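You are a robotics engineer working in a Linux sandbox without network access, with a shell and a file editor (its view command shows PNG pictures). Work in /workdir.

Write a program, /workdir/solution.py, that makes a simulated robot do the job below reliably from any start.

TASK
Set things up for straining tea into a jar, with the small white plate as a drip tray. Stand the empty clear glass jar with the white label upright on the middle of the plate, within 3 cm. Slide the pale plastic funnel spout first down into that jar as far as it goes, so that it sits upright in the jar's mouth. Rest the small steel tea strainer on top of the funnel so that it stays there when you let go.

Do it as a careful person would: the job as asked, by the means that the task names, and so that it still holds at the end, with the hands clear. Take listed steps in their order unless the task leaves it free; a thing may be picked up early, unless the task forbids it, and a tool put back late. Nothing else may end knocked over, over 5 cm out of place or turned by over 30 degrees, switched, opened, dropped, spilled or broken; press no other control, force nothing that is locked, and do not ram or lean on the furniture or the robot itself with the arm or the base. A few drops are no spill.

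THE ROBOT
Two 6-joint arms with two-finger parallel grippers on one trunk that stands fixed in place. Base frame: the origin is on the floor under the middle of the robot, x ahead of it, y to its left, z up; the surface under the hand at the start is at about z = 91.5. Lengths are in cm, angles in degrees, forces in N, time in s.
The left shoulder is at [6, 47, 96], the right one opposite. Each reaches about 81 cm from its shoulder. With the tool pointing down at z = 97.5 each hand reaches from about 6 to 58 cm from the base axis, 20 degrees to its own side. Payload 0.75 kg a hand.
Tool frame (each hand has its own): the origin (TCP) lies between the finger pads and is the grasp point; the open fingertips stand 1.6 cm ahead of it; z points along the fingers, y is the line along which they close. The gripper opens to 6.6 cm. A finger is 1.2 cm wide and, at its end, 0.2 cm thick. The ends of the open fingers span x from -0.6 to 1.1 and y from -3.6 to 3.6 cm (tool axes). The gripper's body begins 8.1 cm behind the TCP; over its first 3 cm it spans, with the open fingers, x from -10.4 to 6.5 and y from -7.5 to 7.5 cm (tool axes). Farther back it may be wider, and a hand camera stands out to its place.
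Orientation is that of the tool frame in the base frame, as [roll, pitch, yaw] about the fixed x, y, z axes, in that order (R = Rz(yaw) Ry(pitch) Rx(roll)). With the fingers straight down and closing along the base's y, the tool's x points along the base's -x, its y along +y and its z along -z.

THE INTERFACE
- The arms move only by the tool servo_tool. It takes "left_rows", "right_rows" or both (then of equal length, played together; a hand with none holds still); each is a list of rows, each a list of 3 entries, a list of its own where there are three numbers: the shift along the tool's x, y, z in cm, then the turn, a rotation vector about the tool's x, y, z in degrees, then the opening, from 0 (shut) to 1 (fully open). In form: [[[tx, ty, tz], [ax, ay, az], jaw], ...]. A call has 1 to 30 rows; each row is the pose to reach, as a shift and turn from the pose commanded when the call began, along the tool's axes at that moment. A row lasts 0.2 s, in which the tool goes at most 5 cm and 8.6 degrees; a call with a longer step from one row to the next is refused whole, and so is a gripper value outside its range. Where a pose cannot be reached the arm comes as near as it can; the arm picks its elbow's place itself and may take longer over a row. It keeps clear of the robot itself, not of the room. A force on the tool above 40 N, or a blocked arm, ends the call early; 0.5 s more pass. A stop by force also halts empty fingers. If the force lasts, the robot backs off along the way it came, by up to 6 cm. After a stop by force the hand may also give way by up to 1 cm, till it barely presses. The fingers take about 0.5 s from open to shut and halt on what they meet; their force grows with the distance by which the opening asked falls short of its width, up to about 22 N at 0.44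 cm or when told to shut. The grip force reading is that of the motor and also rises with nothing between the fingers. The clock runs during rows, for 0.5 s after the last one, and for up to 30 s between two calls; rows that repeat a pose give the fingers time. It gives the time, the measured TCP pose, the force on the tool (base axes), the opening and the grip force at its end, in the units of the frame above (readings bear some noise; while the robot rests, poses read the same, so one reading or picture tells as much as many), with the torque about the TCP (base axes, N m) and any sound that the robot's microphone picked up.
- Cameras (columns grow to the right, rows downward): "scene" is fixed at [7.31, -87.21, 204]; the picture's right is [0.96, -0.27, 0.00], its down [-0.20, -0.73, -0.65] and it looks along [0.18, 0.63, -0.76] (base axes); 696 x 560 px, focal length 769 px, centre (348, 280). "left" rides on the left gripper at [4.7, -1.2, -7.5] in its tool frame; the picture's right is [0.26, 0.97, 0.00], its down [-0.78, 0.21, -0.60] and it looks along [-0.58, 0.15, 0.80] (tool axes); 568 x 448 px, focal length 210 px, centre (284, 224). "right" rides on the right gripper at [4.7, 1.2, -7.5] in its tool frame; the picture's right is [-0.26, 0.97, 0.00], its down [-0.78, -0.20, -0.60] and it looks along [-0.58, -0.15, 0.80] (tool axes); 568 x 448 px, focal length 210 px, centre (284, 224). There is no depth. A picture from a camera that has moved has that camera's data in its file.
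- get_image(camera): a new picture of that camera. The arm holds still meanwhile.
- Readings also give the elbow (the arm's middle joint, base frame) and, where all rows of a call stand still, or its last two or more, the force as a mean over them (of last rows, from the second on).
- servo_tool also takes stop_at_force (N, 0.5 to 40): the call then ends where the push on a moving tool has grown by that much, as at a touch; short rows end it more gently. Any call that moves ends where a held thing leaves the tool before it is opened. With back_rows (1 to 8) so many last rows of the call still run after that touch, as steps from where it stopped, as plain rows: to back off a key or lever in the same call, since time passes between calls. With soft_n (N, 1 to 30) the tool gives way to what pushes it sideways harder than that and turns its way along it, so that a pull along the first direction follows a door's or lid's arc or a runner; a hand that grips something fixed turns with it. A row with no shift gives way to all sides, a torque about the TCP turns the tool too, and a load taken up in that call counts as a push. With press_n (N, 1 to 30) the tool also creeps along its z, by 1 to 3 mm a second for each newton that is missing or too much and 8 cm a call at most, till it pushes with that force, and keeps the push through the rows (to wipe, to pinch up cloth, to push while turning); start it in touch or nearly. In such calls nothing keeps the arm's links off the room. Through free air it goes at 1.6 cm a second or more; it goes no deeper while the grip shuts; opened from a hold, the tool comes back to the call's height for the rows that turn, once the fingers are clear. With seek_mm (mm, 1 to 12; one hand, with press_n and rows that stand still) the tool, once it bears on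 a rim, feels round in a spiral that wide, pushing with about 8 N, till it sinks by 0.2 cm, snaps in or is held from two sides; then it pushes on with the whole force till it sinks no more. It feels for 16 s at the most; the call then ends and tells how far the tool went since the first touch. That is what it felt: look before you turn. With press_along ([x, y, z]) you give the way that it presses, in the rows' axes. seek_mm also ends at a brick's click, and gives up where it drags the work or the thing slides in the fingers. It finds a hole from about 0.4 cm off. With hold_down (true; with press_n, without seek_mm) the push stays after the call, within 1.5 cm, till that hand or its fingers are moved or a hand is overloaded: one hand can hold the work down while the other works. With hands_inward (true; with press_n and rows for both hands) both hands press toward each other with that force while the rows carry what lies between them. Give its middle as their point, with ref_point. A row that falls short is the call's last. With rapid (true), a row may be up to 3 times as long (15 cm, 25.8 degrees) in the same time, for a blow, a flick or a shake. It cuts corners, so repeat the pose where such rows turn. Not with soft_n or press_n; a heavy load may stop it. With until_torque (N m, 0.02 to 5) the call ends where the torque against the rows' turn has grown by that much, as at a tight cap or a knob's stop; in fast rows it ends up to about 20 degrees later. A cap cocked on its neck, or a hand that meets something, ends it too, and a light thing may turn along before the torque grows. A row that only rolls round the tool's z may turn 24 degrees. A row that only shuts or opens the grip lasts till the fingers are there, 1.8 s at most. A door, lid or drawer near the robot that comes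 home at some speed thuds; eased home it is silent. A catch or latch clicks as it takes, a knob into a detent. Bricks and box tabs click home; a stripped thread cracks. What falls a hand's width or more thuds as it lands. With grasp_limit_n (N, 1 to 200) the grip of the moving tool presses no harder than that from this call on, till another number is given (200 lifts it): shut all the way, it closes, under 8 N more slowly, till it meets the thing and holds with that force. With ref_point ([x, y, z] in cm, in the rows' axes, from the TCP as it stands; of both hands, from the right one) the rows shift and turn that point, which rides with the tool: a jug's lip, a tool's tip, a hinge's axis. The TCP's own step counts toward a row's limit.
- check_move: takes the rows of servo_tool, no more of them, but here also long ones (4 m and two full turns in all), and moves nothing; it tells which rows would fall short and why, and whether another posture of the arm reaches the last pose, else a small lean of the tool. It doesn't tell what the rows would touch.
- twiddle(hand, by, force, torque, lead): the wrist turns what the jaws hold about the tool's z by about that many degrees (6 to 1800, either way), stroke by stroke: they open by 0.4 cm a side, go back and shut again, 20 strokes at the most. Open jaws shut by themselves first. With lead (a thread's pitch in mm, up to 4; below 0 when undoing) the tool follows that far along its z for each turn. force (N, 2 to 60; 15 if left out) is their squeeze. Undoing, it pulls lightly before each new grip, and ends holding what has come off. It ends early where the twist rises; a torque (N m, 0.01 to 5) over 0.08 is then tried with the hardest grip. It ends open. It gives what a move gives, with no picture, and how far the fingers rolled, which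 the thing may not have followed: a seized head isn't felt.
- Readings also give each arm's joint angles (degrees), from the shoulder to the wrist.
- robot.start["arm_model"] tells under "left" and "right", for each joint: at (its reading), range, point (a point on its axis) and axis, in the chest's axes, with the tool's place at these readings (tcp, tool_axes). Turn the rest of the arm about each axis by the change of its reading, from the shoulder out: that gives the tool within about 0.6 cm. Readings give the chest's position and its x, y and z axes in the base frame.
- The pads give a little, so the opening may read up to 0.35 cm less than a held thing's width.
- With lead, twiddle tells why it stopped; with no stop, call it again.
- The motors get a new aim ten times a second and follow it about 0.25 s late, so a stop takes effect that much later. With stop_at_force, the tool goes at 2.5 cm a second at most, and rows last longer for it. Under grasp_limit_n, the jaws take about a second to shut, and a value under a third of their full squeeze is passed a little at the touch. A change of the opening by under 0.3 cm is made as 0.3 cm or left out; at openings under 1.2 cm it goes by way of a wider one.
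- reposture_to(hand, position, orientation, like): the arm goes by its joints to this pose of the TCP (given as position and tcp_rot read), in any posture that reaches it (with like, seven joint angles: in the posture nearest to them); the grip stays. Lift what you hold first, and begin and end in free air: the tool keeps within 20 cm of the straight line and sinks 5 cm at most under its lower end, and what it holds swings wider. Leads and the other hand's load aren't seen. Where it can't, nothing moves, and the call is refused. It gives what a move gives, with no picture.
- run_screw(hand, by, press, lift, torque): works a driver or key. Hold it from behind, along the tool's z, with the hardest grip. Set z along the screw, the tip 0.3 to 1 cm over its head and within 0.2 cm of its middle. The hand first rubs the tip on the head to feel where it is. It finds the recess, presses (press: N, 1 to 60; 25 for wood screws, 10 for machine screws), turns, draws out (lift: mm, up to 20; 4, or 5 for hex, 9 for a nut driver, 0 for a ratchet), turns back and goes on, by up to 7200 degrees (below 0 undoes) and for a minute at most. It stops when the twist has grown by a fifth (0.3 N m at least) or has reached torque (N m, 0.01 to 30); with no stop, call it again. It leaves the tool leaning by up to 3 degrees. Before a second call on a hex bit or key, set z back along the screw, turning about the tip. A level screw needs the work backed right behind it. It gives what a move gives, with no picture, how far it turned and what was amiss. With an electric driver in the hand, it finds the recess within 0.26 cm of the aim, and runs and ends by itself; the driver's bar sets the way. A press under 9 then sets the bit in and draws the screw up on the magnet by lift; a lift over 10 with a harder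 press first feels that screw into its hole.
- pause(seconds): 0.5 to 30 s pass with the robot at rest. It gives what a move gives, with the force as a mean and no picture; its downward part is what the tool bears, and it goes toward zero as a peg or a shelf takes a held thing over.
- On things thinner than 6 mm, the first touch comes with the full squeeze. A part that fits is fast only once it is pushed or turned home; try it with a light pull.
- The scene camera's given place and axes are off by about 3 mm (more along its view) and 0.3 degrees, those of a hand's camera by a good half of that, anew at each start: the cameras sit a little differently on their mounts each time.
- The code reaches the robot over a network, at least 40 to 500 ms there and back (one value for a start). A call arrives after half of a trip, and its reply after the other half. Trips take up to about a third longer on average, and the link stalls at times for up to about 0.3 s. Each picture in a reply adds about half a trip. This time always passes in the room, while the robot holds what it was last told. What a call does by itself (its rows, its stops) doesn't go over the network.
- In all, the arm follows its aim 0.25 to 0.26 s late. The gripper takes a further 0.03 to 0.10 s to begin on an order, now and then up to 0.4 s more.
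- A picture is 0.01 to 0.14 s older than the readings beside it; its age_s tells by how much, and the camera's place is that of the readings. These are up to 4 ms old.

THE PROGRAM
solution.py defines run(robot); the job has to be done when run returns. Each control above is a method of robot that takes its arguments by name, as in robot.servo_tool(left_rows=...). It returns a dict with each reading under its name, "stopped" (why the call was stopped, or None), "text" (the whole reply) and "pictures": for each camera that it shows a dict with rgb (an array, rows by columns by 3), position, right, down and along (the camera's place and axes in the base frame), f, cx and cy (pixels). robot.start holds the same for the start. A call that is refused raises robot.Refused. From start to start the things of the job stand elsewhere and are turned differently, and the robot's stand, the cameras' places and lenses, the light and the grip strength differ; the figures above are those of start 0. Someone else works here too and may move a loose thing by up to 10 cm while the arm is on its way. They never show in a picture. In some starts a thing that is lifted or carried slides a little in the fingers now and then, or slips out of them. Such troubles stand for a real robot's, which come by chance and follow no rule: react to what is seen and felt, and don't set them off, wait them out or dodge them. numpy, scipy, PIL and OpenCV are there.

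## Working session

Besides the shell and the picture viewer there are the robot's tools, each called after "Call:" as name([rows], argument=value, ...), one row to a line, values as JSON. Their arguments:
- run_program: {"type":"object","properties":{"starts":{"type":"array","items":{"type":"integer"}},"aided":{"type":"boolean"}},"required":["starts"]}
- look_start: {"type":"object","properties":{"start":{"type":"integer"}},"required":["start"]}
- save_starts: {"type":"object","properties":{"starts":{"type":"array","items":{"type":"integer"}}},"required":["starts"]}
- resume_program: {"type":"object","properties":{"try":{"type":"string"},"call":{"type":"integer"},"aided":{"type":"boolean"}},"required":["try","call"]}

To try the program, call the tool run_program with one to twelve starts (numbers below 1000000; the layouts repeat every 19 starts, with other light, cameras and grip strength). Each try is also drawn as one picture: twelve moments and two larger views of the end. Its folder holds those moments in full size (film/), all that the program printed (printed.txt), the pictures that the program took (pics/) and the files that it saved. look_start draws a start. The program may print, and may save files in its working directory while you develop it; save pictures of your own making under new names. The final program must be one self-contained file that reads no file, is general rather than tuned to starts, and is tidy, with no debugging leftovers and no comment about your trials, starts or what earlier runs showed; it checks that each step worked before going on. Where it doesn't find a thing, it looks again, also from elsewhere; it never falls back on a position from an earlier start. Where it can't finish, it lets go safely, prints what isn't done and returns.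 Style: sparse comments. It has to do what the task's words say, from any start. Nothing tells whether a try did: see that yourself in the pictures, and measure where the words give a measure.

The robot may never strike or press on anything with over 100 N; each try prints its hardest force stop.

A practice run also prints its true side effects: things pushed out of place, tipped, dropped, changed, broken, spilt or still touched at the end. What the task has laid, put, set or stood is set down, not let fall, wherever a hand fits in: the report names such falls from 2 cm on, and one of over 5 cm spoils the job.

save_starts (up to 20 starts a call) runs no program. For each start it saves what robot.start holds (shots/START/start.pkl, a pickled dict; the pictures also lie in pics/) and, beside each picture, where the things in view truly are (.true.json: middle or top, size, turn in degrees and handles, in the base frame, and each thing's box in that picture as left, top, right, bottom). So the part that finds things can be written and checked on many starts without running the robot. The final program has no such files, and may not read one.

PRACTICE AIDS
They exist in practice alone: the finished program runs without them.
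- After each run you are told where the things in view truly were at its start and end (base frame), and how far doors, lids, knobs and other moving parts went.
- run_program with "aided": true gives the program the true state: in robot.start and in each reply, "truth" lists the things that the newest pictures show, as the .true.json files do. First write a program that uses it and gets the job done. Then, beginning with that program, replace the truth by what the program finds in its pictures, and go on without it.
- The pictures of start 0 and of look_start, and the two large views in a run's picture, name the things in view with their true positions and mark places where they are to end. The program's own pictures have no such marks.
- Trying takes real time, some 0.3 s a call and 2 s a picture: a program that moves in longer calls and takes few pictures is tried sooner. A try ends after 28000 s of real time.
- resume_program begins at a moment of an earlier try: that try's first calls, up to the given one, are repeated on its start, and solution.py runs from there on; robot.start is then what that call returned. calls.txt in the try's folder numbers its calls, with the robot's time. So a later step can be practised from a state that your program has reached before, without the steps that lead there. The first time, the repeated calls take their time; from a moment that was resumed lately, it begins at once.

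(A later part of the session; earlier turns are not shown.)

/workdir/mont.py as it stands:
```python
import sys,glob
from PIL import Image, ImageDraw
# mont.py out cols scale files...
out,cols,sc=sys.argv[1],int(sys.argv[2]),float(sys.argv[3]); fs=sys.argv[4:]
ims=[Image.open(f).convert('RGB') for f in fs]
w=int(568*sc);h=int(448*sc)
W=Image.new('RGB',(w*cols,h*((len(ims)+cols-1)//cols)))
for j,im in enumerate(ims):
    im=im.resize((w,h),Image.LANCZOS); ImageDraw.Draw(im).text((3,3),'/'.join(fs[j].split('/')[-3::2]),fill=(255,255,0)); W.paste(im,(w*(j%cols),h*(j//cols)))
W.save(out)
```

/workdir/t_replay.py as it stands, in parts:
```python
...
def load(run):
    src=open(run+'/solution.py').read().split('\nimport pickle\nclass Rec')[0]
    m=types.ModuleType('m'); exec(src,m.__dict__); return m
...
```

View /workdir/runs/046_start6705/film.png

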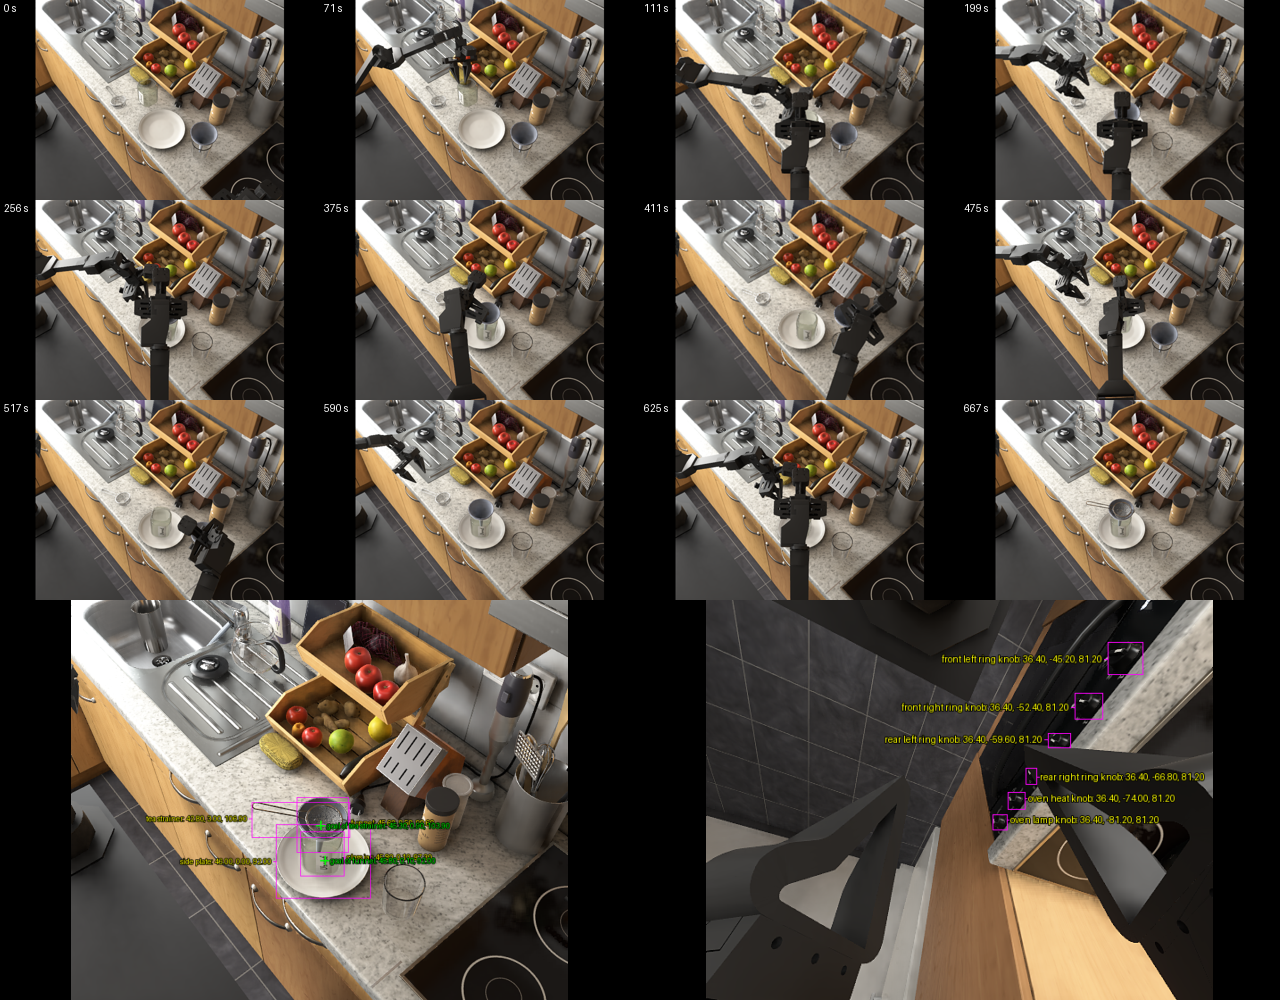

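Call:
run_program(starts=[5108,5707,6415,5211], aided=true)

```text
start 5108: the program ran to its end; ended at 652 s after 294 calls; force stops 0; side effects: none; picture: runs/047_start5108/film.png
truly, at the start (base frame, cm): glass jar middle [41.4, 21.4, 96.7], turned 15.0 degrees; side plate middle [36.0, 5.0, 92.0], turned -90.0 degrees; funnel middle [41.0, -13.0, 99.0], turned -90.0 degrees; glass jar top [41.4, 21.4, 91.4], turned 15.0 degrees; tea strainer middle [29.2, 28.3, 93.4], turned 100.0 degrees; scouring sponge middle [48.0, 36.0, 92.4]; blender plug middle [51.2, 10.7, 92.7], turned -58.0 degrees; tomato middle [55.4, 32.4, 95.4], turned 110.0 degrees; cooling rack middle [62.8, -59.7, 95.7], turned -90.0 degrees; tomato middle [65.7, 19.0, 112.0], turned 61.0 degrees; apricot middle [54.3, 36.6, 94.9], turned -90.0 degrees; tomato middle [66.0, 25.2, 112.2], turned 9.0 degrees; rye loaf middle [65.0, -59.6, 103.0]; lime middle [59.6, 26.2, 96.0], turned -89.0 degrees; enamel pan middle [63.1, -51.7, 94.9], turned 88.0 degrees; tumbler middle [41.0, -13.0, 95.6], turned -90.0 degrees
truly, at the end (base frame, cm): glass jar middle [36.2, 5.3, 97.3], turned 20.0 degrees; side plate middle [36.0, 5.0, 92.0], turned -90.0 degrees; funnel middle [36.1, 5.1, 99.6], turned -110.0 degrees; glass jar top [36.2, 5.3, 92.0], turned 20.0 degrees; tea strainer middle [32.5, 6.9, 106.6], turned -20.0 degrees; rear right ring knob middle [26.4, -61.8, 81.2], turned to 0.0 degrees (shut 0.0, open 180.0); rear left ring knob middle [26.4, -54.6, 81.2], turned to 0.0 degrees (shut 0.0, open 180.0); oven heat knob middle [26.4, -69.0, 81.2], turned to 0.0 degrees (shut 0.0, open 220.0); front right ring knob middle [26.4, -47.4, 81.2], turned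 to 0.0 degrees (shut 0.0, open 180.0); oven lamp knob middle [26.4, -76.2, 81.2], turned to 0.0 degrees (shut 0.0, open 60.0); front left ring knob middle [26.4, -40.2, 81.2], turned to 0.0 degrees (shut 0.0, open 180.0); scouring sponge middle [48.0, 36.0, 92.4]
truly, parts that move: cutlery drawer slides from 0 (shut) to 370 (open) mm: 0 at the start, 0 to 0 on the way, 0 at the end; front left ring knob turns from 0 (shut) to 180 (open) degrees: 0 at the start, 0 to 0 on the way, 0 at the end; front right ring knob turns from 0 (shut) to 180 (open) degrees: 0 at the start, 0 to 0 on the way, 0 at the end; blender button slides from 0 (shut) to 2 (open) mm: -0 at the start, -0 to -0 on the way, -0 at the end; utensil drawer slides from 0 (shut) to 370 (open) mm: 0 at the start, 0 to 0 on the way, 0 at the end; rear left ring knob turns from 0 (shut) to 180 (open) degrees: 0 at the start, 0 to 0 on the way, 0 at the end; rear right ring knob turns from 0 (shut) to 180 (open) degrees: 0 at the start, 0 to 0 on the way, 0 at the end; oven heat knob turns from 0 (shut) to 220 (open) degrees: 0 at the start, 0 to 0 on the way, 0 at the end
Trying again: the funnel needs a new grip.
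Trying again: the strainer slipped.
tilts [0, 0, 2, 15]

start 5707: the program ran to its end; ended at 470 s after 221 calls; force stops 0; side effects: none; picture: runs/047_start5707/film.png
truly, at the start (base frame, cm): glass jar middle [46.8, 22.7, 96.7], turned 43.0 degrees; side plate middle [41.0, 5.0, 92.0], turned -90.0 degrees; funnel middle [46.0, -13.0, 99.0], turned -90.0 degrees; glass jar top [46.8, 22.7, 91.4], turned 43.0 degrees; tea strainer middle [36.0, 27.0, 93.4], turned -90.0 degrees; front right ring knob middle [31.4, -47.4, 81.2], turned to 0.0 degrees (shut 0.0, open 180.0); front left ring knob middle [31.4, -40.2, 81.2], turned to 0.0 degrees (shut 0.0, open 180.0); rear left ring knob middle [31.4, -54.6, 81.2], turned to 0.0 degrees (shut 0.0, open 180.0); rear right ring knob middle [31.4, -61.8, 81.2], turned to 0.0 degrees (shut 0.0, open 180.0); blender plug middle [56.2, 10.7, 92.7], turned -58.0 degrees; scouring sponge middle [53.0, 36.0, 92.4]; oven heat knob middle [31.4, -69.0, 81.2], turned to 0.0 degrees (shut 0.0, open 220.0); tomato middle [60.4, 32.4, 95.4], turned 110.0 degrees; tomato middle [70.7, 19.0, 112.0], turned 61.0 degrees; apricot middle [59.3, 36.6, 94.9], turned -90.0 degrees; tomato middle [71.0, 25.2, 112.2], turned 9.0 degrees
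truly, at the end (base frame, cm): glass jar middle [40.8, 4.9, 97.3], turned 51.0 degrees; side plate middle [41.0, 5.0, 92.0], turned -90.0 degrees; funnel middle [41.0, 4.7, 99.6], turned -93.0 degrees; glass jar top [40.8, 4.9, 92.0], turned 51.0 degrees; tea strainer middle [38.4, 8.5, 106.3], turned -60.0 degrees; rear right ring knob middle [31.4, -61.8, 81.2], turned to 0.0 degrees (shut 0.0, open 180.0); oven heat knob middle [31.4, -69.0, 81.2], turned to 0.0 degrees (shut 0.0, open 220.0); rear left ring knob middle [31.4, -54.6, 81.2], turned to 0.0 degrees (shut 0.0, open 180.0); oven lamp knob middle [31.4, -76.2, 81.2], turned to 0.0 degrees (shut 0.0, open 60.0); front right ring knob middle [31.4, -47.4, 81.2], turned to 0.0 degrees (shut 0.0, open 180.0); front left ring knob middle [31.4, -40.2, 81.2], turned to 0.0 degrees (shut 0.0, open 180.0)
truly, parts that move: front right ring knob turns from 0 (shut) to 180 (open) degrees: 0 at the start, 0 to 0 on the way, 0 at the end; front left ring knob turns from 0 (shut) to 180 (open) degrees: 0 at the start, 0 to 0 on the way, 0 at the end; rear left ring knob turns from 0 (shut) to 180 (open) degrees: 0 at the start, 0 to 0 on the way, 0 at the end; rear right ring knob turns from 0 (shut) to 180 (open) degrees: 0 at the start, 0 to 0 on the way, 0 at the end; oven heat knob turns from 0 (shut) to 220 (open) degrees: 0 at the start, 0 to 0 on the way, 0 at the end; oven lamp knob turns from 0 (shut) to 60 (open) degrees: 0 at the start, 0 to 0 on the way, 0 at the end; utensil drawer slides from 0 (shut) to 370 (open) mm: 0 at the start, 0 to 0 on the way, 0 at the end; blender button slides from 0 (shut) to 2 (open) mm: -0 at the start, -0 to -0 on the way, -0 at the end
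tilts [0, 0, 3, 11]

start 6415: the program ran to its end; ended at 1086 s after 492 calls; force stops 1, the hardest at 48 N; side effects: none; picture: runs/047_start6415/film.png
truly, at the start (base frame, cm): glass jar middle [40.4, 19.7, 96.7], turned 175.0 degrees; side plate middle [36.0, 0.0, 92.0], turned -90.0 degrees; funnel middle [41.0, -18.0, 99.0], turned -90.0 degrees; glass jar top [40.4, 19.7, 91.4], turned 175.0 degrees; tea strainer middle [31.0, 22.0, 93.4], turned -90.0 degrees; scouring sponge middle [48.0, 31.0, 92.4]; tomato middle [55.4, 27.4, 95.4], turned 110.0 degrees; blender plug middle [51.2, 5.7, 92.7], turned -58.0 degrees; apricot middle [54.3, 31.6, 94.9], turned -90.0 degrees; tomato middle [66.0, 20.2, 112.2], turned 9.0 degrees; tomato middle [65.7, 14.0, 112.0], turned 61.0 degrees; lime middle [59.6, 21.2, 96.0], turned -89.0 degrees; tumbler middle [41.0, -18.0, 95.6], turned -90.0 degrees; tomato middle [57.0, 35.8, 95.5], turned 160.0 degrees; tomato middle [68.5, 26.7, 112.1], turned -40.0 degrees; courgette middle [63.1, 13.2, 95.0], turned -90.0 degrees
truly, at the end (base frame, cm): glass jar middle [35.8, 0.1, 97.3], turned -162.0 degrees; side plate middle [36.0, 0.0, 92.0], turned -90.0 degrees; funnel middle [35.6, 0.4, 99.6], turned -80.0 degrees; glass jar top [35.8, 0.1, 92.0], turned -162.0 degrees; tea strainer middle [35.1, 4.0, 106.8], turned -80.0 degrees; rear left ring knob middle [26.4, -59.6, 81.2], turned to 0.0 degrees (shut 0.0, open 180.0); rear right ring knob middle [26.4, -66.8, 81.2], turned to 0.0 degrees (shut 0.0, open 180.0); front right ring knob middle [26.4, -52.4, 81.2], turned to 0.0 degrees (shut 0.0, open 180.0); oven heat knob middle [26.4, -74.0, 81.2], turned to 0.0 degrees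 (shut 0.0, open 220.0); front left ring knob middle [26.4, -45.2, 81.2], turned to 0.0 degrees (shut 0.0, open 180.0); oven lamp knob middle [26.4, -81.2, 81.2], turned to 0.0 degrees (shut 0.0, open 60.0); teapot lid middle [52.8, 71.6, 92.5], turned -80.0 degrees
truly, parts that move: front left ring knob turns from 0 (shut) to 180 (open) degrees: 0 at the start, 0 to 0 on the way, 0 at the end; front right ring knob turns from 0 (shut) to 180 (open) degrees: 0 at the start, 0 to 0 on the way, 0 at the end; utensil drawer slides from 0 (shut) to 370 (open) mm: 0 at the start, 0 to 0 on the way, 0 at the end; blender button slides from 0 (shut) to 2 (open) mm: -0 at the start, -0 to -0 on the way, -0 at the end; cutlery drawer slides from 0 (shut) to 370 (open) mm: 0 at the start, 0 to 0 on the way, 0 at the end; rear left ring knob turns from 0 (shut) to 180 (open) degrees: 0 at the start, 0 to 0 on the way, 0 at the end; rear right ring knob turns from 0 (shut) to 180 (open) degrees: 0 at the start, 0 to 0 on the way, 0 at the end; oven heat knob turns from 0 (shut) to 220 (open) degrees: 0 at the start, 0 to 0 on the way, 0 at the end
Trying again: the jar slipped.
Trying again: the strainer is not where it was.
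Trying again: stopped in row 2 (left hand): the force on the tool passed its limit at 48 N (the readings are from after the stop).
Trying again: the strainer is not where it was.
Trying again: the fingers missed the strainer.
Trying again: the fingers missed the strainer.
Trying again: the strainer is not where it was.
Trying again: the strainer is not where it was.
Trying again: the strainer needs a new grip.
tilts [0, 0, 5, 18]

start 5211: the program ran to its end; ended at 750 s after 315 calls; force stops 1, the hardest at 40 N; side effects: none; picture: runs/047_start5211/film.png
truly, at the start (base frame, cm): glass jar middle [47.8, 24.0, 96.7], turned 102.0 degrees; side plate middle [38.9, 4.6, 92.0], turned 6.0 degrees; funnel middle [46.0, -13.0, 99.0], turned -90.0 degrees; glass jar top [47.8, 24.0, 91.4], turned 102.0 degrees; tea strainer middle [36.1, 31.7, 93.4], turned -103.0 degrees; front right ring knob middle [31.4, -47.4, 81.2], turned to 0.0 degrees (shut 0.0, open 180.0); front left ring knob middle [31.4, -40.2, 81.2], turned to 0.0 degrees (shut 0.0, open 180.0); rear left ring knob middle [31.4, -54.6, 81.2], turned to 0.0 degrees (shut 0.0, open 180.0); rear right ring knob middle [31.4, -61.8, 81.2], turned to 0.0 degrees (shut 0.0, open 180.0); scouring sponge middle [53.0, 36.0, 92.4]; blender plug middle [56.2, 10.7, 92.7], turned -58.0 degrees; oven heat knob middle [31.4, -69.0, 81.2], turned to 0.0 degrees (shut 0.0, open 220.0); tomato middle [60.4, 32.4, 95.4], turned 110.0 degrees; apricot middle [59.3, 36.6, 94.9], turned -90.0 degrees; cooling rack middle [67.8, -59.7, 95.7], turned -90.0 degrees; tumbler middle [46.0, -13.0, 95.6], turned -90.0 degrees
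truly, at the end (base frame, cm): glass jar middle [38.7, 4.6, 97.3], turned 37.0 degrees; side plate middle [38.9, 4.6, 92.0], turned 6.0 degrees; funnel middle [39.0, 4.4, 99.6], turned -135.0 degrees; glass jar top [38.7, 4.6, 92.0], turned 37.0 degrees; tea strainer middle [36.5, 8.0, 106.3], turned -57.0 degrees; rear right ring knob middle [31.4, -61.8, 81.2], turned to 0.0 degrees (shut 0.0, open 180.0); rear left ring knob middle [31.4, -54.6, 81.2], turned to 0.0 degrees (shut 0.0, open 180.0); oven heat knob middle [31.4, -69.0, 81.2], turned to 0.0 degrees (shut 0.0, open 220.0); front right ring knob middle [31.4, -47.4, 81.2], turned to 0.0 degrees (shut 0.0, open 180.0); oven lamp knob middle [31.4, -76.2, 81.2], turned to 0.0 degrees (shut 0.0, open 60.0); front left ring knob middle [31.4, -40.2, 81.2], turned to 0.0 degrees (shut 0.0, open 180.0)
truly, parts that move: front right ring knob turns from 0 (shut) to 180 (open) degrees: 0 at the start, 0 to 0 on the way, 0 at the end; front left ring knob turns from 0 (shut) to 180 (open) degrees: 0 at the start, 0 to 0 on the way, 0 at the end; rear left ring knob turns from 0 (shut) to 180 (open) degrees: 0 at the start, 0 to 0 on the way, 0 at the end; rear right ring knob turns from 0 (shut) to 180 (open) degrees: 0 at the start, 0 to 0 on the way, 0 at the end; oven heat knob turns from 0 (shut) to 220 (open) degrees: 0 at the start, 0 to 0 on the way, 0 at the end; oven lamp knob turns from 0 (shut) to 60 (open) degrees: 0 at the start, 0 to 0 on the way, 0 at the end; utensil drawer slides from 0 (shut) to 370 (open) mm: 0 at the start, 0 to 0 on the way, 0 at the end; blender button slides from 0 (shut) to 2 (open) mm: -0 at the start, -0 to -0 on the way, -0 at the end
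Trying again: the funnel needs a new grip.
tilts [0, 0, 4, 11]
```

```bash
cd /workdir; grep -nE "MISHAP|GRIP|PLAN|stopped|search|in_hand" runs/047_start6415/log.txt | cut -c1-200 | sed -n '30,140p' | grep -v "GRIP.* 0\.[457]" | cut -c1-190 | head -90
```

```text
105:  in_hand True 1.44 [0.51 0.64 0.28] [1.44, 1.42, 1.42] funnel [ 36.29 -10.09 117.68] yaw 0 up [-2. -5.] ask 5 | d [-0.45 -0.14 -0.09] yaw -91.0 tilt 5
109:  in_hand True 1.74 [0.61 0.75 0.37] [1.74, 1.72, 1.72] funnel [ 31.47  -1.6  118.24] yaw 1 up [-4. -9.] ask 9 | d [-0.59 -0.17 -0.07] yaw -91.0 tilt 10
114:  in_hand True 1.55 [0.64 0.62 0.29] [1.55, 1.55, 1.54] funnel [ 32.63   0.87 108.75] yaw 1 up [-1. -0.] ask 1 | d [-0.6  -0.2   0.05] yaw -92.0 tilt 1
129:  search False [0.49, 0.49, 0.22, 0.2, 0.2, 0.17] [0.33 0.16] strainer [30.39 17.46 94.51] yaw -90 up [-0. 14.] ask 0 | d [ 1.95  0.77 -0.19] yaw -95.0 tilt 3 2s
132:  search True [0.96, 0.96, 0.34, 0.34, 0.34, 0.32] [0.33 0.47 0.16] strainer [27.3  16.84 94.54] yaw -95 up [ 1. 14.] ask 0 | d [-0.65  0.12 -0.16] yaw -95.0 tilt 3 3s
133:PLAN strainer left [-8.   0.   0.6] z [-0.02 -0.17 -0.98] 5.5 0s
136:  search True [0.68, 0.66, 0.65, 0.65, 0.22, 0.2] [0.49 0.19] strainer [27.18 16.71 94.57] yaw -96 up [-1. 13.] ask 3 | d [-0.75  0.03  0.03] yaw -95.0 tilt 3 2s
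140:  search True [0.66, 0.63, 0.61, 0.61, 0.61, 0.16] [0.46 0.2 ] strainer [27.19 16.64 94.57] yaw -95 up [-2. 13.] ask 4 | d [-0.75 -0.04  0.04] yaw -95.0 tilt 3 3s
144:GRIP 124 left 0 1.68 33.1
147:  in_hand True 0.28 [0.28] [0.27, 0.24, 0.25] strainer [27.39 16.32 96.06] yaw -95 up [-1.  2.] ask 12 | d [-0.56  0.08 -0.1 ] yaw -95.0 tilt 15
150:  in_hand True 0.29 [0.29] [0.29, 0.18, 0.29] strainer [27.42 16.23 98.14] yaw -95 up [ 1. -3.] ask 17 | d [-0.57 -0.01 -0.1 ] yaw -95.0 tilt 15
155:  in_hand True 0.49 [0.29 0.   0.19] [0.47, 0.47, 0.24] strainer [ 29.9   10.6  111.69] yaw -91 up [ 0. -4.] ask 18 | d [-0.57  0.07 -0.09] yaw -91.0 tilt 16
159:  in_hand True 0.5 [0.3  0.14 0.06] [0.49, 0.46, 0.24] strainer [ 32.95   0.64 111.85] yaw -91 up [-4. -1.] ask 16 | d [-0.65 -0.08 -0.06] yaw -89.0 tilt 16
164:  in_hand True 0.57 [0.3  0.13 0.14] [0.55, 0.3, 0.54] strainer [ 32.97   0.73 107.73] yaw -79 up [ 6. -5.] ask 21 | d [-0.67  0.2  -0.22] yaw -79.0 tilt 19
172:  search False [0.39, 0.36, 0.02, 0.02, -0.02, -0.04] [0.16 0.23] jar [32.78  0.94 91.89] yaw -4 up [1. 0.] ask 1 | d [-0.57 -0.05  0.29] yaw 180.0 tilt 0 2s
175:  search True [0.44, 0.4, -0.2, -0.25, -0.34, -0.34] [0.17 0.07 0.19] jar [32.65  0.54 92.26] yaw -0 up [1. 3.] ask 3 | d [-0.68 -0.2   0.66] yaw 180.0 tilt 0 3s
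180:  search True [0.85, 0.21, 0.14, 0.12, 0.11, 0.11] [0.25 0.39 0.2 ] strainer [ 32.85   0.56 106.26] yaw -80 up [-0.  3.] ask 12 | d [-0.49  0.35 -0.37] yaw -80.0 tilt 11 5s
181:PLAN strainer left [-8.   0.   0.6] z [ 0.02 -0.15 -0.99] 5.4 0s
184:  search True [0.57, 0.23, 0.08, -0.08, -0.09, -0.09] [0.36 0.21] strainer [ 32.41   0.33 106.68] yaw -81 up [-2.  4.] ask 11 | d [-0.85  0.14 -0.03] yaw -80.0 tilt 11 3s
188:  search True [0.61, 0.33, 0.33, 0.32, 0.23, 0.21] [0.42 0.19] strainer [ 32.71   0.43 106.38] yaw -80 up [-2.  3.] ask 11 | d [-0.6   0.23 -0.28] yaw -80.0 tilt 11 3s
192:GRIP 168 left 0 1.53 32.8
195:  in_hand True 0.29 [0.29] [0.24, 0.16, 0.03] strainer [ 32.68   0.42 110.66] yaw -82 up [-5.  5.] ask 10 | d [-0.6   0.12 -0.28] yaw -81.0 tilt 11
205:  search True [1.1, 1.08, 1.08, 1.08, 1.07, 1.05] [0.42 0.49 0.19] strainer [29.24 17.04 94.65] yaw -91 up [ 4. 13.] ask 4 | d [-0.77  0.08  0.09] yaw -91.0 tilt 3 3s
208:  search True [0.84, 0.83, 0.79, 0.61, -0.04, -0.1] [0.53 0.31] jar [32.66  0.93 92.09] yaw -6 up [ 0. -0.] ask 0 | d [-0.71 -0.11  0.49] yaw 180.0 tilt 0 2s
211:  search True [1.36, 1.36, 1.36, 1.36, 1.36, -0.02] [0.56 0.81] funnel [ 32.69   0.91 106.42] yaw -0 up [-3.  2.] ask 4 | d [-0.67 -0.13  0.03] yaw -95.0 tilt 4 2s
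212:PLAN funnel right [-4.55 -0.   -0.45] z [ 0.38  0.14 -0.91] 5.5 1s
216:  search True [1.13, 1.13, 1.13, 1.13, 0.01, -0.08] [0.75 0.38] funnel [ 32.77   0.84 106.52] yaw -0 up [-2.  2.] ask 3 | d [-0.72 -0.22  0.13] yaw -95.0 tilt 4 3s
220:  search True [1.11, 1.1, 1.1, 0.07, 0.01, -0.12] [0.76 0.35] funnel [ 32.91   0.89 106.52] yaw -0 up [-2.  2.] ask 3 | d [-0.54 -0.09  0.13] yaw -95.0 tilt 4 2s
224:GRIP 198 right 0 0.27 33.1
227:  in_hand True 0.55 [0.55] [0.56, 0.52, 0.22] funnel [ 32.38   1.16 109.14] yaw 3 up [-11.   4.] ask 12 | d [-0.69 -0.36  0.09] yaw -92.0 tilt 13
237:  search True [1.04, 1.04, 1.04, 1.04, 1.03, 0.98] [0.49 0.55 0.  ] funnel [ 37.66 -18.27 105.32] yaw 1 up [-21.  -0.] ask 21 | d [-0.71 -0.23  0.27] yaw -91.0 tilt 21 7s
241:  search True [0.97, 0.97, 0.96, 0.08, -0.01, -0.13] [0.6  0.37] jar [32.73  0.94 91.75] yaw -3 up [ 0. -0.] ask 0 | d [-0.66 -0.07  0.15] yaw 180.0 tilt 0 2s
242:PLAN jar left [-3.4   0.1  10.65] z [-0.26 -0.33 -0.91] 5.4 0s
245:  search True [1.02, 1.01, 0.97, 0.94, -0.05, -0.11] [0.64 0.38] jar [32.66  0.92 91.74] yaw -4 up [ 0. -0.] ask 0 | d [-0.7  -0.09  0.14] yaw 180.0 tilt 0 2s
249:  search True [0.94, 0.92, 0.92, 0.71, -0.07, -0.14] [0.56 0.38] jar [32.72  0.89 91.77] yaw -2 up [ 0. -0.] ask 0 | d [-0.66 -0.11  0.17] yaw 180.0 tilt 0 2s
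253:GRIP 227 left 0 0.39 32.7
256:  in_hand True 0.34 [0.34] [0.29, 0.08, 0.27] jar [32.82  0.94 97.14] yaw 1 up [-1.  0.] ask 1 | d [-0.76 -0.13  0.04] yaw -179.0 tilt 1
260:  in_hand True 0.57 [0.19 0.22 0.17] [0.55, 0.56, 0.46] jar [33.34  0.97 97.18] yaw -5 up [-5. -0.] ask 5 | d [-0.68 -0.16  0.06] yaw -179.0 tilt 1
264:  in_hand True 0.49 [0.32 0.07 0.1 ] [0.51, 0.15, -0.11] jar [34.97 -0.25 95.64] yaw 17 up [4. 1.] ask 5 | d [-0.58 -0.15  0.22] yaw -165.0 tilt 5
279:  search True [1.04, 1.03, 1.02, 1.01, 1.01, 1.01] [0.49 0.52 0.02] funnel [ 37.69 -18.14 105.21] yaw 2 up [-20.  -0.] ask 21 | d [-0.72 -0.11  0.14] yaw -91.0 tilt 21 6s
280:PLAN funnel right [-4.55 -0.   -0.45] z [ 0.63  0.19 -0.75] 5.2 1s
283:  search True [1.39, 1.38, 1.35, 1.35, 1.35, 1.34] [0.81 0.58] funnel [ 37.57 -18.2  105.32] yaw 3 up [-19.   0.] ask 19 | d [-0.99 -0.24  0.2 ] yaw -91.0 tilt 21 4s
287:  search True [1.27, 1.26, 1.25, 1.24, 1.21, 1.18] [0.76 0.52] funnel [ 37.63 -18.19 105.35] yaw 3 up [-20.  -1.] ask 20 | d [-0.85 -0.13  0.26] yaw -91.0 tilt 21 5s
291:GRIP 259 right 0 0.32 33.4
294:  in_hand True 0.59 [0.59] [0.58, 0.58, 0.17] funnel [ 37.52 -18.29 114.98] yaw 6 up [-21.   2.] ask 22 | d [-0.84 -0.18  0.07] yaw -89.0 tilt 23
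299:  in_hand True 1.91 [0.55 0.69 0.67] [1.91, 1.9, 1.9] funnel [ 36.14 -10.9  119.14] yaw 4 up [-15.  -4.] ask 16 | d [-0.55  0.02 -0.1 ] yaw -91.0 tilt 15
303:  in_hand True 1.55 [0.54 0.63 0.38] [1.56, 1.56, 1.56] funnel [ 33.95  -2.77 118.28] yaw -0 up [ -7. -12.] ask 14 | d [-0.55 -0.19 -0.03] yaw -94.0 tilt 13
308:  in_hand True 1.28 [0.48 0.6  0.2 ] [1.26, 1.28, 1.28] funnel [ 35.29  -0.08 108.6 ] yaw 14 up [-1.  0.] ask 1 | d [-0.53 -0.13  0.  ] yaw -80.0 tilt 1
323:  search True [0.6, 0.56, 0.56, 0.56, 0.53, 0.1] [0.41 0.18] strainer [29.23 17.02 94.59] yaw -91 up [ 4. 12.] ask 4 | d [-0.76  0.07  0.04] yaw -91.0 tilt 3 2s
324:PLAN strainer left [-8.   0.   0.6] z [-0.07 -0.31 -0.95] 5.4 0s
327:  search False [0.1, 0.03, 0.03, 0.0, -0.06, -0.43] [0.04 0.05] strainer [29.23 17.02 94.59] yaw -91 up [ 4. 12.] ask 4 | d [-8.16 -2.23  2.14] yaw -92.0 tilt 166 1s
329:!! MISHAP in confirm the strainer is not where it was
340:  search False [0.32, 0.31, 0.31, 0.05, -0.01, -0.35] [ 0.36 -0.03] strainer [29.23 17.02 94.59] yaw -91 up [ 4. 12.] ask 4 | d [-8.16 -2.23  2.14] yaw -92.0 tilt 166 1s
343:  search True [0.64, 0.64, 0.64, 0.11, -0.0, -0.6] [ 0.34  0.32 -0.02] strainer [35.73 19.29 94.26] yaw -96 up [ 2. 14.] ask 0 | d [-1.25 -0.04  1.66] yaw -92.0 tilt 166 3s
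344:PLAN strainer left [-8.   0.   0.6] z [-0.04 -0.34 -0.94] 5.3 0s
347:  search True [0.24, 0.14, 0.12, 0.12, -0.0, -0.01] [0.22 0.01] strainer [36.41 20.11 93.35] yaw -94 up [ 0. 12.] ask 3 | d [-0.79  0.86  0.97] yaw -92.0 tilt 166 1s
351:  search True [0.26, 0.2, 0.18, 0.18, 0.13, 0.1] [0.22 0.04] strainer [36.64 20.58 92.89] yaw -93 up [-2. 10.] ask 5 | d [-0.6   1.36  0.66] yaw -92.0 tilt 166 2s
354:go 309 left t654.7 n1 [37.01 28.76 92.95] err [0.02 0.22 0.86] slack 7.1 F [-0. -0.  2.] o 4.61 stopped in row 2 (left hand): the force on the tool passed its limit at 48 N (the readings
355:!! MISHAP in move stopped in row 2 (left hand): the force on the tool passed its limit at 48 N (the readings are from after the stop)
368:  search True [0.5, 0.3, 0.13, 0.11, 0.1, 0.02] [0.42 0.08] strainer [36.51 19.45 92.65] yaw -93 up [-4.  7.] ask 9 | d [-0.76  0.28  0.68] yaw -92.0 tilt 166 2s
369:PLAN strainer left [-8.   0.   0.6] z [ 0.07 -0.22 -0.97] 4.9 0s
372:  search True [0.49, 0.49, 0.48, 0.39, 0.35, 0.34] [0.27 0.22] strainer [36.85 19.06 91.41] yaw -91 up [ 4. -0.] ask 165 | d [-0.55 -0.06  0.19] yaw -92.0 tilt 166 4s
373:!! MISHAP in confirm the strainer is not where it was
386:  search True [1.0, 0.97, 0.94, 0.94, 0.93, 0.91] [0.4  0.46 0.14] strainer [36.54 19.13 91.2 ] yaw -92 up [ 7. -0.] ask 164 | d [-0.77  0.01 -0.03] yaw -92.0 tilt 166 4s
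387:PLAN strainer left [-7.96  0.   -1.15] z [ 0.07 -0.65 -0.76] -6.0 0s
390:  search True [0.42, 0.41, 0.37, 0.33, 0.32, 0.31] [0.22 0.2 ] strainer [36.92 19.22 91.03] yaw -91 up [5. 1.] ask 166 | d [-0.48  0.1  -0.07] yaw -92.0 tilt 166 2s
394:  search False [0.44, 0.36, 0.36, 0.35, 0.34, 0.33] [0.42 0.03] strainer [36.92 19.16 90.95] yaw -91 up [5. 1.] ask 166 | d [-0.49  0.03 -0.15] yaw -92.0 tilt 166 2s
399:GRIP 344 left 0 0.0 22.7
400:!! MISHAP in take the fingers missed the strainer
415:  search True [1.09, 1.09, 1.09, 1.08, 1.07, 1.05] [0.41 0.45 0.22] strainer [36.49 19.13 91.18] yaw -98 up [ 7. -0.] ask 165 | d [-0.72  0.06  0.03] yaw -99.0 tilt 166 4s
416:PLAN strainer left [-7.96  0.   -1.15] z [-0.   -0.64 -0.77] -5.8 0s
419:  search True [0.43, 0.4, 0.37, 0.33, 0.33, 0.32] [0.2  0.23] strainer [36.7  19.17 91.22] yaw -98 up [ 7. -0.] ask 165 | d [-0.56  0.1   0.04] yaw -99.0 tilt 166 3s
423:  search False [0.41, 0.39, 0.33, 0.33, 0.3, 0.3] [ 0.42 -0.01] strainer [36.71 19.25 91.31] yaw -98 up [ 7. -0.] ask 165 | d [-0.54  0.19  0.13] yaw -99.0 tilt 166 4s
428:GRIP 367 left 0 0.0 25.8
429:!! MISHAP in take the fingers missed the strainer
444:  search True [1.09, 1.07, 1.07, 1.07, 1.06, 1.06] [0.48 0.49 0.12] strainer [36.3  19.21 91.11] yaw -104 up [ 5. -0.] ask 166 | d [-0.73  0.04 -0.02] yaw -104.0 tilt 166 4s
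445:PLAN strainer left [-7.96  0.   -1.15] z [-0.09 -0.63 -0.77] -5.8 0s
448:  search True [0.42, 0.37, 0.37, 0.34, 0.34, 0.33] [0.34 0.08] strainer [36.49 19.13 91.48] yaw -103 up [ 2. -0.] ask 165 | d [-0.6  -0.02  0.26] yaw -104.0 tilt 166 2s
452:  search True [0.39, 0.38, 0.32, 0.31, 0.29, 0.29] [ 0.42 -0.03] strainer [35.17 16.1  94.18] yaw 60 up [  2. -11.] ask 9 | d [ -5.41 -11.98   2.03] yaw -104.0 tilt 166 2s
453:!! MISHAP in confirm the strainer is not where it was
468:  search True [0.97, 0.97, 0.93, 0.93, 0.9, 0.88] [0.39 0.45 0.13] strainer [36.38 19.2  91.25] yaw -104 up [-7.  0.] ask 163 | d [-0.66  0.04 -0.08] yaw -104.0 tilt 166 4s
469:PLAN strainer left [-7.96  0.   -1.15] z [-0.25 -0.62 -0.75] -6.1 0s
472:  search False [0.43, 0.42, 0.36, 0.35, 0.34, 0.34] [ 0.48 -0.05] strainer [36.38 19.2  91.25] yaw -104 up [-7.  0.] ask 163 | d [-0.66  0.04 -0.08] yaw -104.0 tilt 166 3s
476:  search True [0.38, 0.34, 0.33, 0.3, 0.28, 0.22] [0.32 0.07] strainer [43.21 14.58 94.27] yaw 65 up [ 8. 10.] ask 153 | d [  2.99 -13.65   2.01] yaw -104.0 tilt 166 3s
477:!! MISHAP in confirm the strainer is not where it was
492:  search True [1.06, 0.72, 0.71, 0.69, 0.48, 0.32] [0.4  0.44 0.22] strainer [36.39 19.1  91.5 ] yaw -103 up [ 0. -0.] ask 165 | d [-0.69 -0.05  0.26] yaw -104.0 tilt 166 5s
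493:PLAN strainer left [-7.96  0.   -1.15] z [-0.14 -0.63 -0.76] -5.3 0s
496:  search False [0.4, 0.38, 0.38, 0.38, 0.37, 0.37] [ 0.46 -0.06] strainer [36.39 19.1  91.5 ] yaw -103 up [ 0. -0.] ask 165 | d [-0.69 -0.05  0.26] yaw -104.0 tilt 166 2s
500:  search False [0.41, 0.39, 0.38, 0.35, 0.34, 0.31] [ 0.43 -0.02] strainer [36.49 19.38 91.7 ] yaw -103 up [ 0. -0.] ask 165 | d [-0.59  0.23  0.47] yaw -104.0 tilt 166 3s
504:GRIP 429 left 0 1.69 32.6
```

```bash
cd /workdir; grep -n -B7 -A5 -E "stopped" runs/047_start5211/log.txt | cut -c1-200; grep -n -B6 "MISHAP" runs/047_start5211/log.txt runs/047_start5108/log.txt | cut -c15-220
```

```text
112-  follow True 0.69 [0.69] funnel [ 39.52   7.53 106.21] yaw 0 up [1. 2.] ask 3 | d [ 0.29  0.14 -0.18] yaw -106.0 tilt 3
113-go 100 right t230.9 n2 [ 35.25   5.99 105.47] err [ 0.01  0.04 -0.45] slack 2.6 F [ 5. 10.  9.] o 3.25  
114-go 102 right t233.0 n1 [ 35.35   6.1  106.45] err [0.11 0.15 0.53] slack 2.6 F [ -5. -10.  -8.] o 3.25  
115-GRIP 103 right 0 0.32 25.0
116-go 104 right t235.7 n1 [ 35.24   6.1  108.29] err [-0.11 -0.05 -0.18] slack 1.4 F [-17. -27. -14.] o 0.29  
117-  pic 105 right 20 [-0.09  0.52  2.18  0.54 -0.64 -0.51]
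118-  in_hand True 0.52 [0.52] [0.51, 0.51, 0.13] funnel [ 39.52   7.49 109.01] yaw -4 up [-7. -1.] ask 8 | d [ 0.21 -0.05 -0.13] yaw -106.0 tilt 7
119:go 106 right t240.4 n3 [ 35.29   6.9  109.  ] err [ 1.44  2.04 -9.  ] slack 0.3 F [-17. -28. -15.] o 0.29 stopped in row 11 (right hand): the force on the tool passed its limit at 40 N (the readin
120:!! MISHAP in move stopped in row 11 (right hand): the force on the tool passed its limit at 40 N (the readings are from after the stop)
121-!! MISHAP in move the right arm cannot reach that far
122-GRIP 107 right 0.5 3.3 0.0
123-go 108 right t244.0 n1 [ 34.41   6.51 112.63] err [ 0.2   0.41 -1.62] slack 1.4 F [18. 29. 14.] o 3.3  
124-go 110 right t252.3 n1 [ 17.82 -60.7  109.32] err [-0.18 -0.7  -0.68] slack 5.4 F [ -3.   8. -10.] o 6.59  
125-go 111 left t258.3 n1 [ 38.86  12.44 113.87] err [-0.05  0.15 -0.49] slack 2.7 F [-14.  14. -13.] o 6.59  
5211/log.txt-114-go 102 right t233.0 n1 [ 35.35   6.1  106.45] err [0.11 0.15 0.53] slack 2.6 F [ -5. -10.  -8.] o 3.25  
5211/log.txt-115-GRIP 103 right 0 0.32 25.0
5211/log.txt-116-go 104 right t235.7 n1 [ 35.24   6.1  108.29] err [-0.11 -0.05 -0.18] slack 1.4 F [-17. -27. -14.] o 0.29  
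5211/log.txt-117-  pic 105 right 20 [-0.09  0.52  2.18  0.54 -0.64 -0.51]
5211/log.txt-118-  in_hand True 0.52 [0.52] [0.51, 0.51, 0.13] funnel [ 39.52   7.49 109.01] yaw -4 up [-7. -1.] ask 8 | d [ 0.21 -0.05 -0.13] yaw -106.0 tilt 7
5211/log.txt-119-go 106 right t240.4 n3 [ 35.29   6.9  109.  ] err [ 1.44  2.04 -9.  ] slack 0.3 F [-17. -28. -15.] o 0.29 stopped in row 11 (right hand): the force on the tool passed its limit at 40 N (the
5211/log.txt:120:!! MISHAP in move stopped in row 11 (right hand): the force on the tool passed its limit at 40 N (the readings are from after the stop)
5211/log.txt:121:!! MISHAP in move the right arm cannot reach that far

5211/log.txt-148-go 132 right t317.9 n2 [ 35.23   5.47 105.61] err [ 0.04 -0.    0.1 ] slack 3.6 F [2. 4. 8.] o 3.3  
5211/log.txt-149-go 133 right t318.9 n1 [ 35.2    5.42 105.35] err [ 0.01 -0.05 -0.16] slack 3.6 F [-13. -24. -10.] o 3.3  
5211/log.txt-150-GRIP 134 right 0 0.55 24.9
5211/log.txt-151-go 135 right t321.6 n1 [ 35.16   5.42 107.43] err [-0.02 -0.04  0.05] slack 2.6 F [-14. -26. -12.] o 0.55  
5211/log.txt-152-  pic 136 right 8 [-1.29  1.05  1.95  0.61 -0.53 -0.5 ]
5211/log.txt-153-  in_hand True 0.5 [0.5] [0.51, 0.51, 0.17] funnel [ 39.34   6.94 108.62] yaw -16 up [-7. -7.] ask 10 | d [ 0.16  0.01 -0.08] yaw -121.0 tilt 9
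5211/log.txt:154:!! MISHAP in unload the funnel needs a new grip

5211/log.txt-184-go 166 right t408.0 n1 [ 36.29   4.7  105.4 ] err [ 0.04  0.15 -0.19] slack 2.3 F [2. 4. 1.] o 3.3  
5211/log.txt-185-GRIP 167 right 0 0.4 24.9
5211/log.txt-186-go 168 right t410.7 n1 [ 36.24   4.69 107.52] err [-0.06 -0.05  0.12] slack 1.2 F [-15. -28. -14.] o 0.4  
5211/log.txt-187-  pic 169 right 12 [-2.06  1.28  2.08  0.66 -0.27 -0.38]
5211/log.txt-188-  in_hand True 0.49 [0.49] [0.5, 0.24, 0.49] funnel [ 39.11   7.79 108.94] yaw -12 up [-10.  -2.] ask 10 | d [0.19 0.2  0.25] yaw -119.0 tilt 10
5211/log.txt-189-go 170 right t413.9 n3 [ 36.35   4.65 108.28] err [ 1.2   2.13 -8.96] slack -0.8 F [-11. -18. -10.] o 0.4  
5211/log.txt:190:!! MISHAP in move the right arm fell short
5211/log.txt:191:!! MISHAP in move the right arm cannot reach that far

5108/log.txt-81-  in_hand True 1.97 [0.51 0.7  0.76] [1.95, 1.98, 1.96] funnel [ 39.18  -4.66 118.14] yaw -8 up [ -5. -11.] ask 12 | d [-0.24 -0.09  0.08] yaw -91.0 tilt 12
5108/log.txt-82-go 71 right t154.3 n1 [ 32.49   1.38 117.44] err [-0.01 -0.47 -0.41] slack -1.2 F [ -7. -12.  -9.] o 0.25  
5108/log.txt-83-  pic 72 right 33 [-0.75  0.85  0.85  0.27 -0.51 -0.14]
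5108/log.txt-84-  pic 73 left 107 [-0.48 -1.43 -0.34 -0.32 -0.51 -0.04]
5108/log.txt-85-  in_hand True 1.75 [0.49 0.71 0.54] [1.74, 1.49, 1.75] funnel [ 36.77   3.57 118.04] yaw -18 up [ -9. -11.] ask 14 | d [-0.02 -0.23  0.05] yaw -98.0 tilt 15
5108/log.txt-86-  follow True 1.17 [0.43 0.32 0.42] jar [37.83  6.68 91.87] yaw 17 up [ 1. -0.] ask 1 | d [-0.06 -0.14  0.27] yaw 19.0 tilt 0
5108/log.txt:87:!! MISHAP in enter the funnel needs a new grip

5108/log.txt-268-go 238 left t523.8 n1 [29.81 24.81 93.16] err [-0.04  0.13 -0.15] slack 5.6 F [ 1. -3. -3.] o 4.6  
5108/log.txt-269-GRIP 239 left 0 1.7 20.8
5108/log.txt-270-go 240 left t526.8 n1 [29.86 24.82 97.22] err [0.07 0.02 0.05] slack 5.9 F [ 1.  1. -9.] o 1.7  
5108/log.txt-271-  pic 241 left 10 [ 0.28 -1.62 -0.84 -0.01 -0.42 -0.36]
5108/log.txt-272-  in_hand True 0.31 [0.31] [0.33, 0.3, 0.3] strainer [28.52 32.96 96.41] yaw 100 up [-3. -6.] ask 10 | d [ 0.13 -0.43 -0.09] yaw 100.0 tilt 12
5108/log.txt-273-go 242 left t529.8 n1 [29.75 24.79 99.63] err [-0.11 -0.03  0.24] slack 6.0 F [-3.  4. -2.] o 0.0 stopped in row 3 (left hand): the held thing left the tool; the commanded pose is now the m
5108/log.txt:274:!! MISHAP in move the strainer slipped
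```

```bash
cd /workdir; sed -n '312,330p' runs/047_start6415/log.txt | cut -c1-170; python3 - <<'E'
import pickle,glob,os
run='runs/047_start6415'
L=pickle.load(open(run+'/log.pkl','rb'))
pics=[f for f in sorted(glob.glob(run+'/pics/*.png')) if not os.path.basename(f).startswith('000')]
p=0;out=[]
for i,(n,k,r) in enumerate(L):
    if n=='get_image':
        if 282<=i<=292: print(i,pics[p]); out.append(pics[p])
        p+=1
os.system('python3 mont.py pics/m.png 2 1 '+' '.join(out[:4]))
E
```

```text
go 277 right t586.8 n1 [ 29.43  -1.56 111.68] err [-0.08 -0.09  0.07] slack 2.1 F [-10. -23. -14.] o 3.3  
go 278 left t588.3 n1 [ 27.71  11.85 114.8 ] err [-0.15 -0.05 -0.05] slack 9.3 F [-1. -0.  7.] o 6.59  
go 279 right t591.7 n1 [ 27.72 -12.12 114.3 ] err [-0.1  -0.03 -0.55] slack 9.8 F [ 8. 13.  7.] o 6.59  
  pic 280 left 87 [ 3.03 -0.62 -0.55  0.33 -0.02 -0.71]
  pic 281 right 78 [ 0.05 -1.14  0.36 -0.43  0.08  0.08]
  follow True 1.34 [0.72 0.47 0.15] plate [35.36 -0.09 90.93] yaw 0 up [-0.  0.] ask 0 | d [-0.64 -0.09 -0.07] yaw -90.0 tilt 0
  follow True 0.74 [0.41 0.18 0.15] jar [35.09 -0.06 91.89] yaw 15 up [ 1. -1.] ask 1 | d [-0.62 -0.26  0.29] yaw -162.0 tilt 0
  follow True 1.39 [ 0.6   0.79 -0.01] funnel [ 35.26  -0.08 106.33] yaw 15 up [0. 0.] ask 0 | d [-0.59 -0.1  -0.07] yaw -79.0 tilt 0
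go 283 right t602.0 n1 [ 18.   -60.32 109.61] err [-0.   -0.32 -0.39] slack 5.7 F [ -4.   6. -10.] o 6.59  
go 284 left t604.9 n1 [ 29.04  18.46 112.96] err [ 0.06 -0.06  0.13] slack 6.6 F [ -9.   9. -11.] o 6.59  
  pic 285 left 106 [ 3.09 -0.24 -0.31  0.03  0.15 -0.32]
  search True [0.6, 0.56, 0.56, 0.56, 0.53, 0.1] [0.41 0.18] strainer [29.23 17.02 94.59] yaw -91 up [ 4. 12.] ask 4 | d [-0.76  0.07  0.04] yaw -91.0 tilt 3 2s
PLAN strainer left [-8.   0.   0.6] z [-0.07 -0.31 -0.95] 5.4 0s
go 287 left t609.0 n1 [ 29.91  27.95 101.94] err [-0.14  0.2  -0.01] slack 7.9 F [10. -7.  5.] o 6.59  
  pic 288 left 64 [ 3.2   1.02 -2.04 -0.55 -0.04 -0.32]
  search False [0.1, 0.03, 0.03, 0.0, -0.06, -0.43] [0.04 0.05] strainer [29.23 17.02 94.59] yaw -91 up [ 4. 12.] ask 4 | d [-8.16 -2.23  2.14] yaw -92.0 tilt 166 1s
  follow False -0.23 [-0.23] strainer [29.23 17.02 94.59] yaw -91 up [ 4. 12.] ask 4 | d [-8.16 -2.23  2.14] yaw -92.0 tilt 166
!! MISHAP in confirm the strainer is not where it was
go 290 left t614.2 n1 [ 27.83  11.87 114.86] err [-0.04 -0.04  0.  ] slack 8.7 F [-5. 10. -7.] o 6.59  
282 runs/047_start6415/pics/306_scene.png
285 runs/047_start6415/pics/309_left.png
286 runs/047_start6415/pics/310_scene.png
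288 runs/047_start6415/pics/312_left.png
289 runs/047_start6415/pics/313_scene.png
292 runs/047_start6415/pics/316_left.png
```

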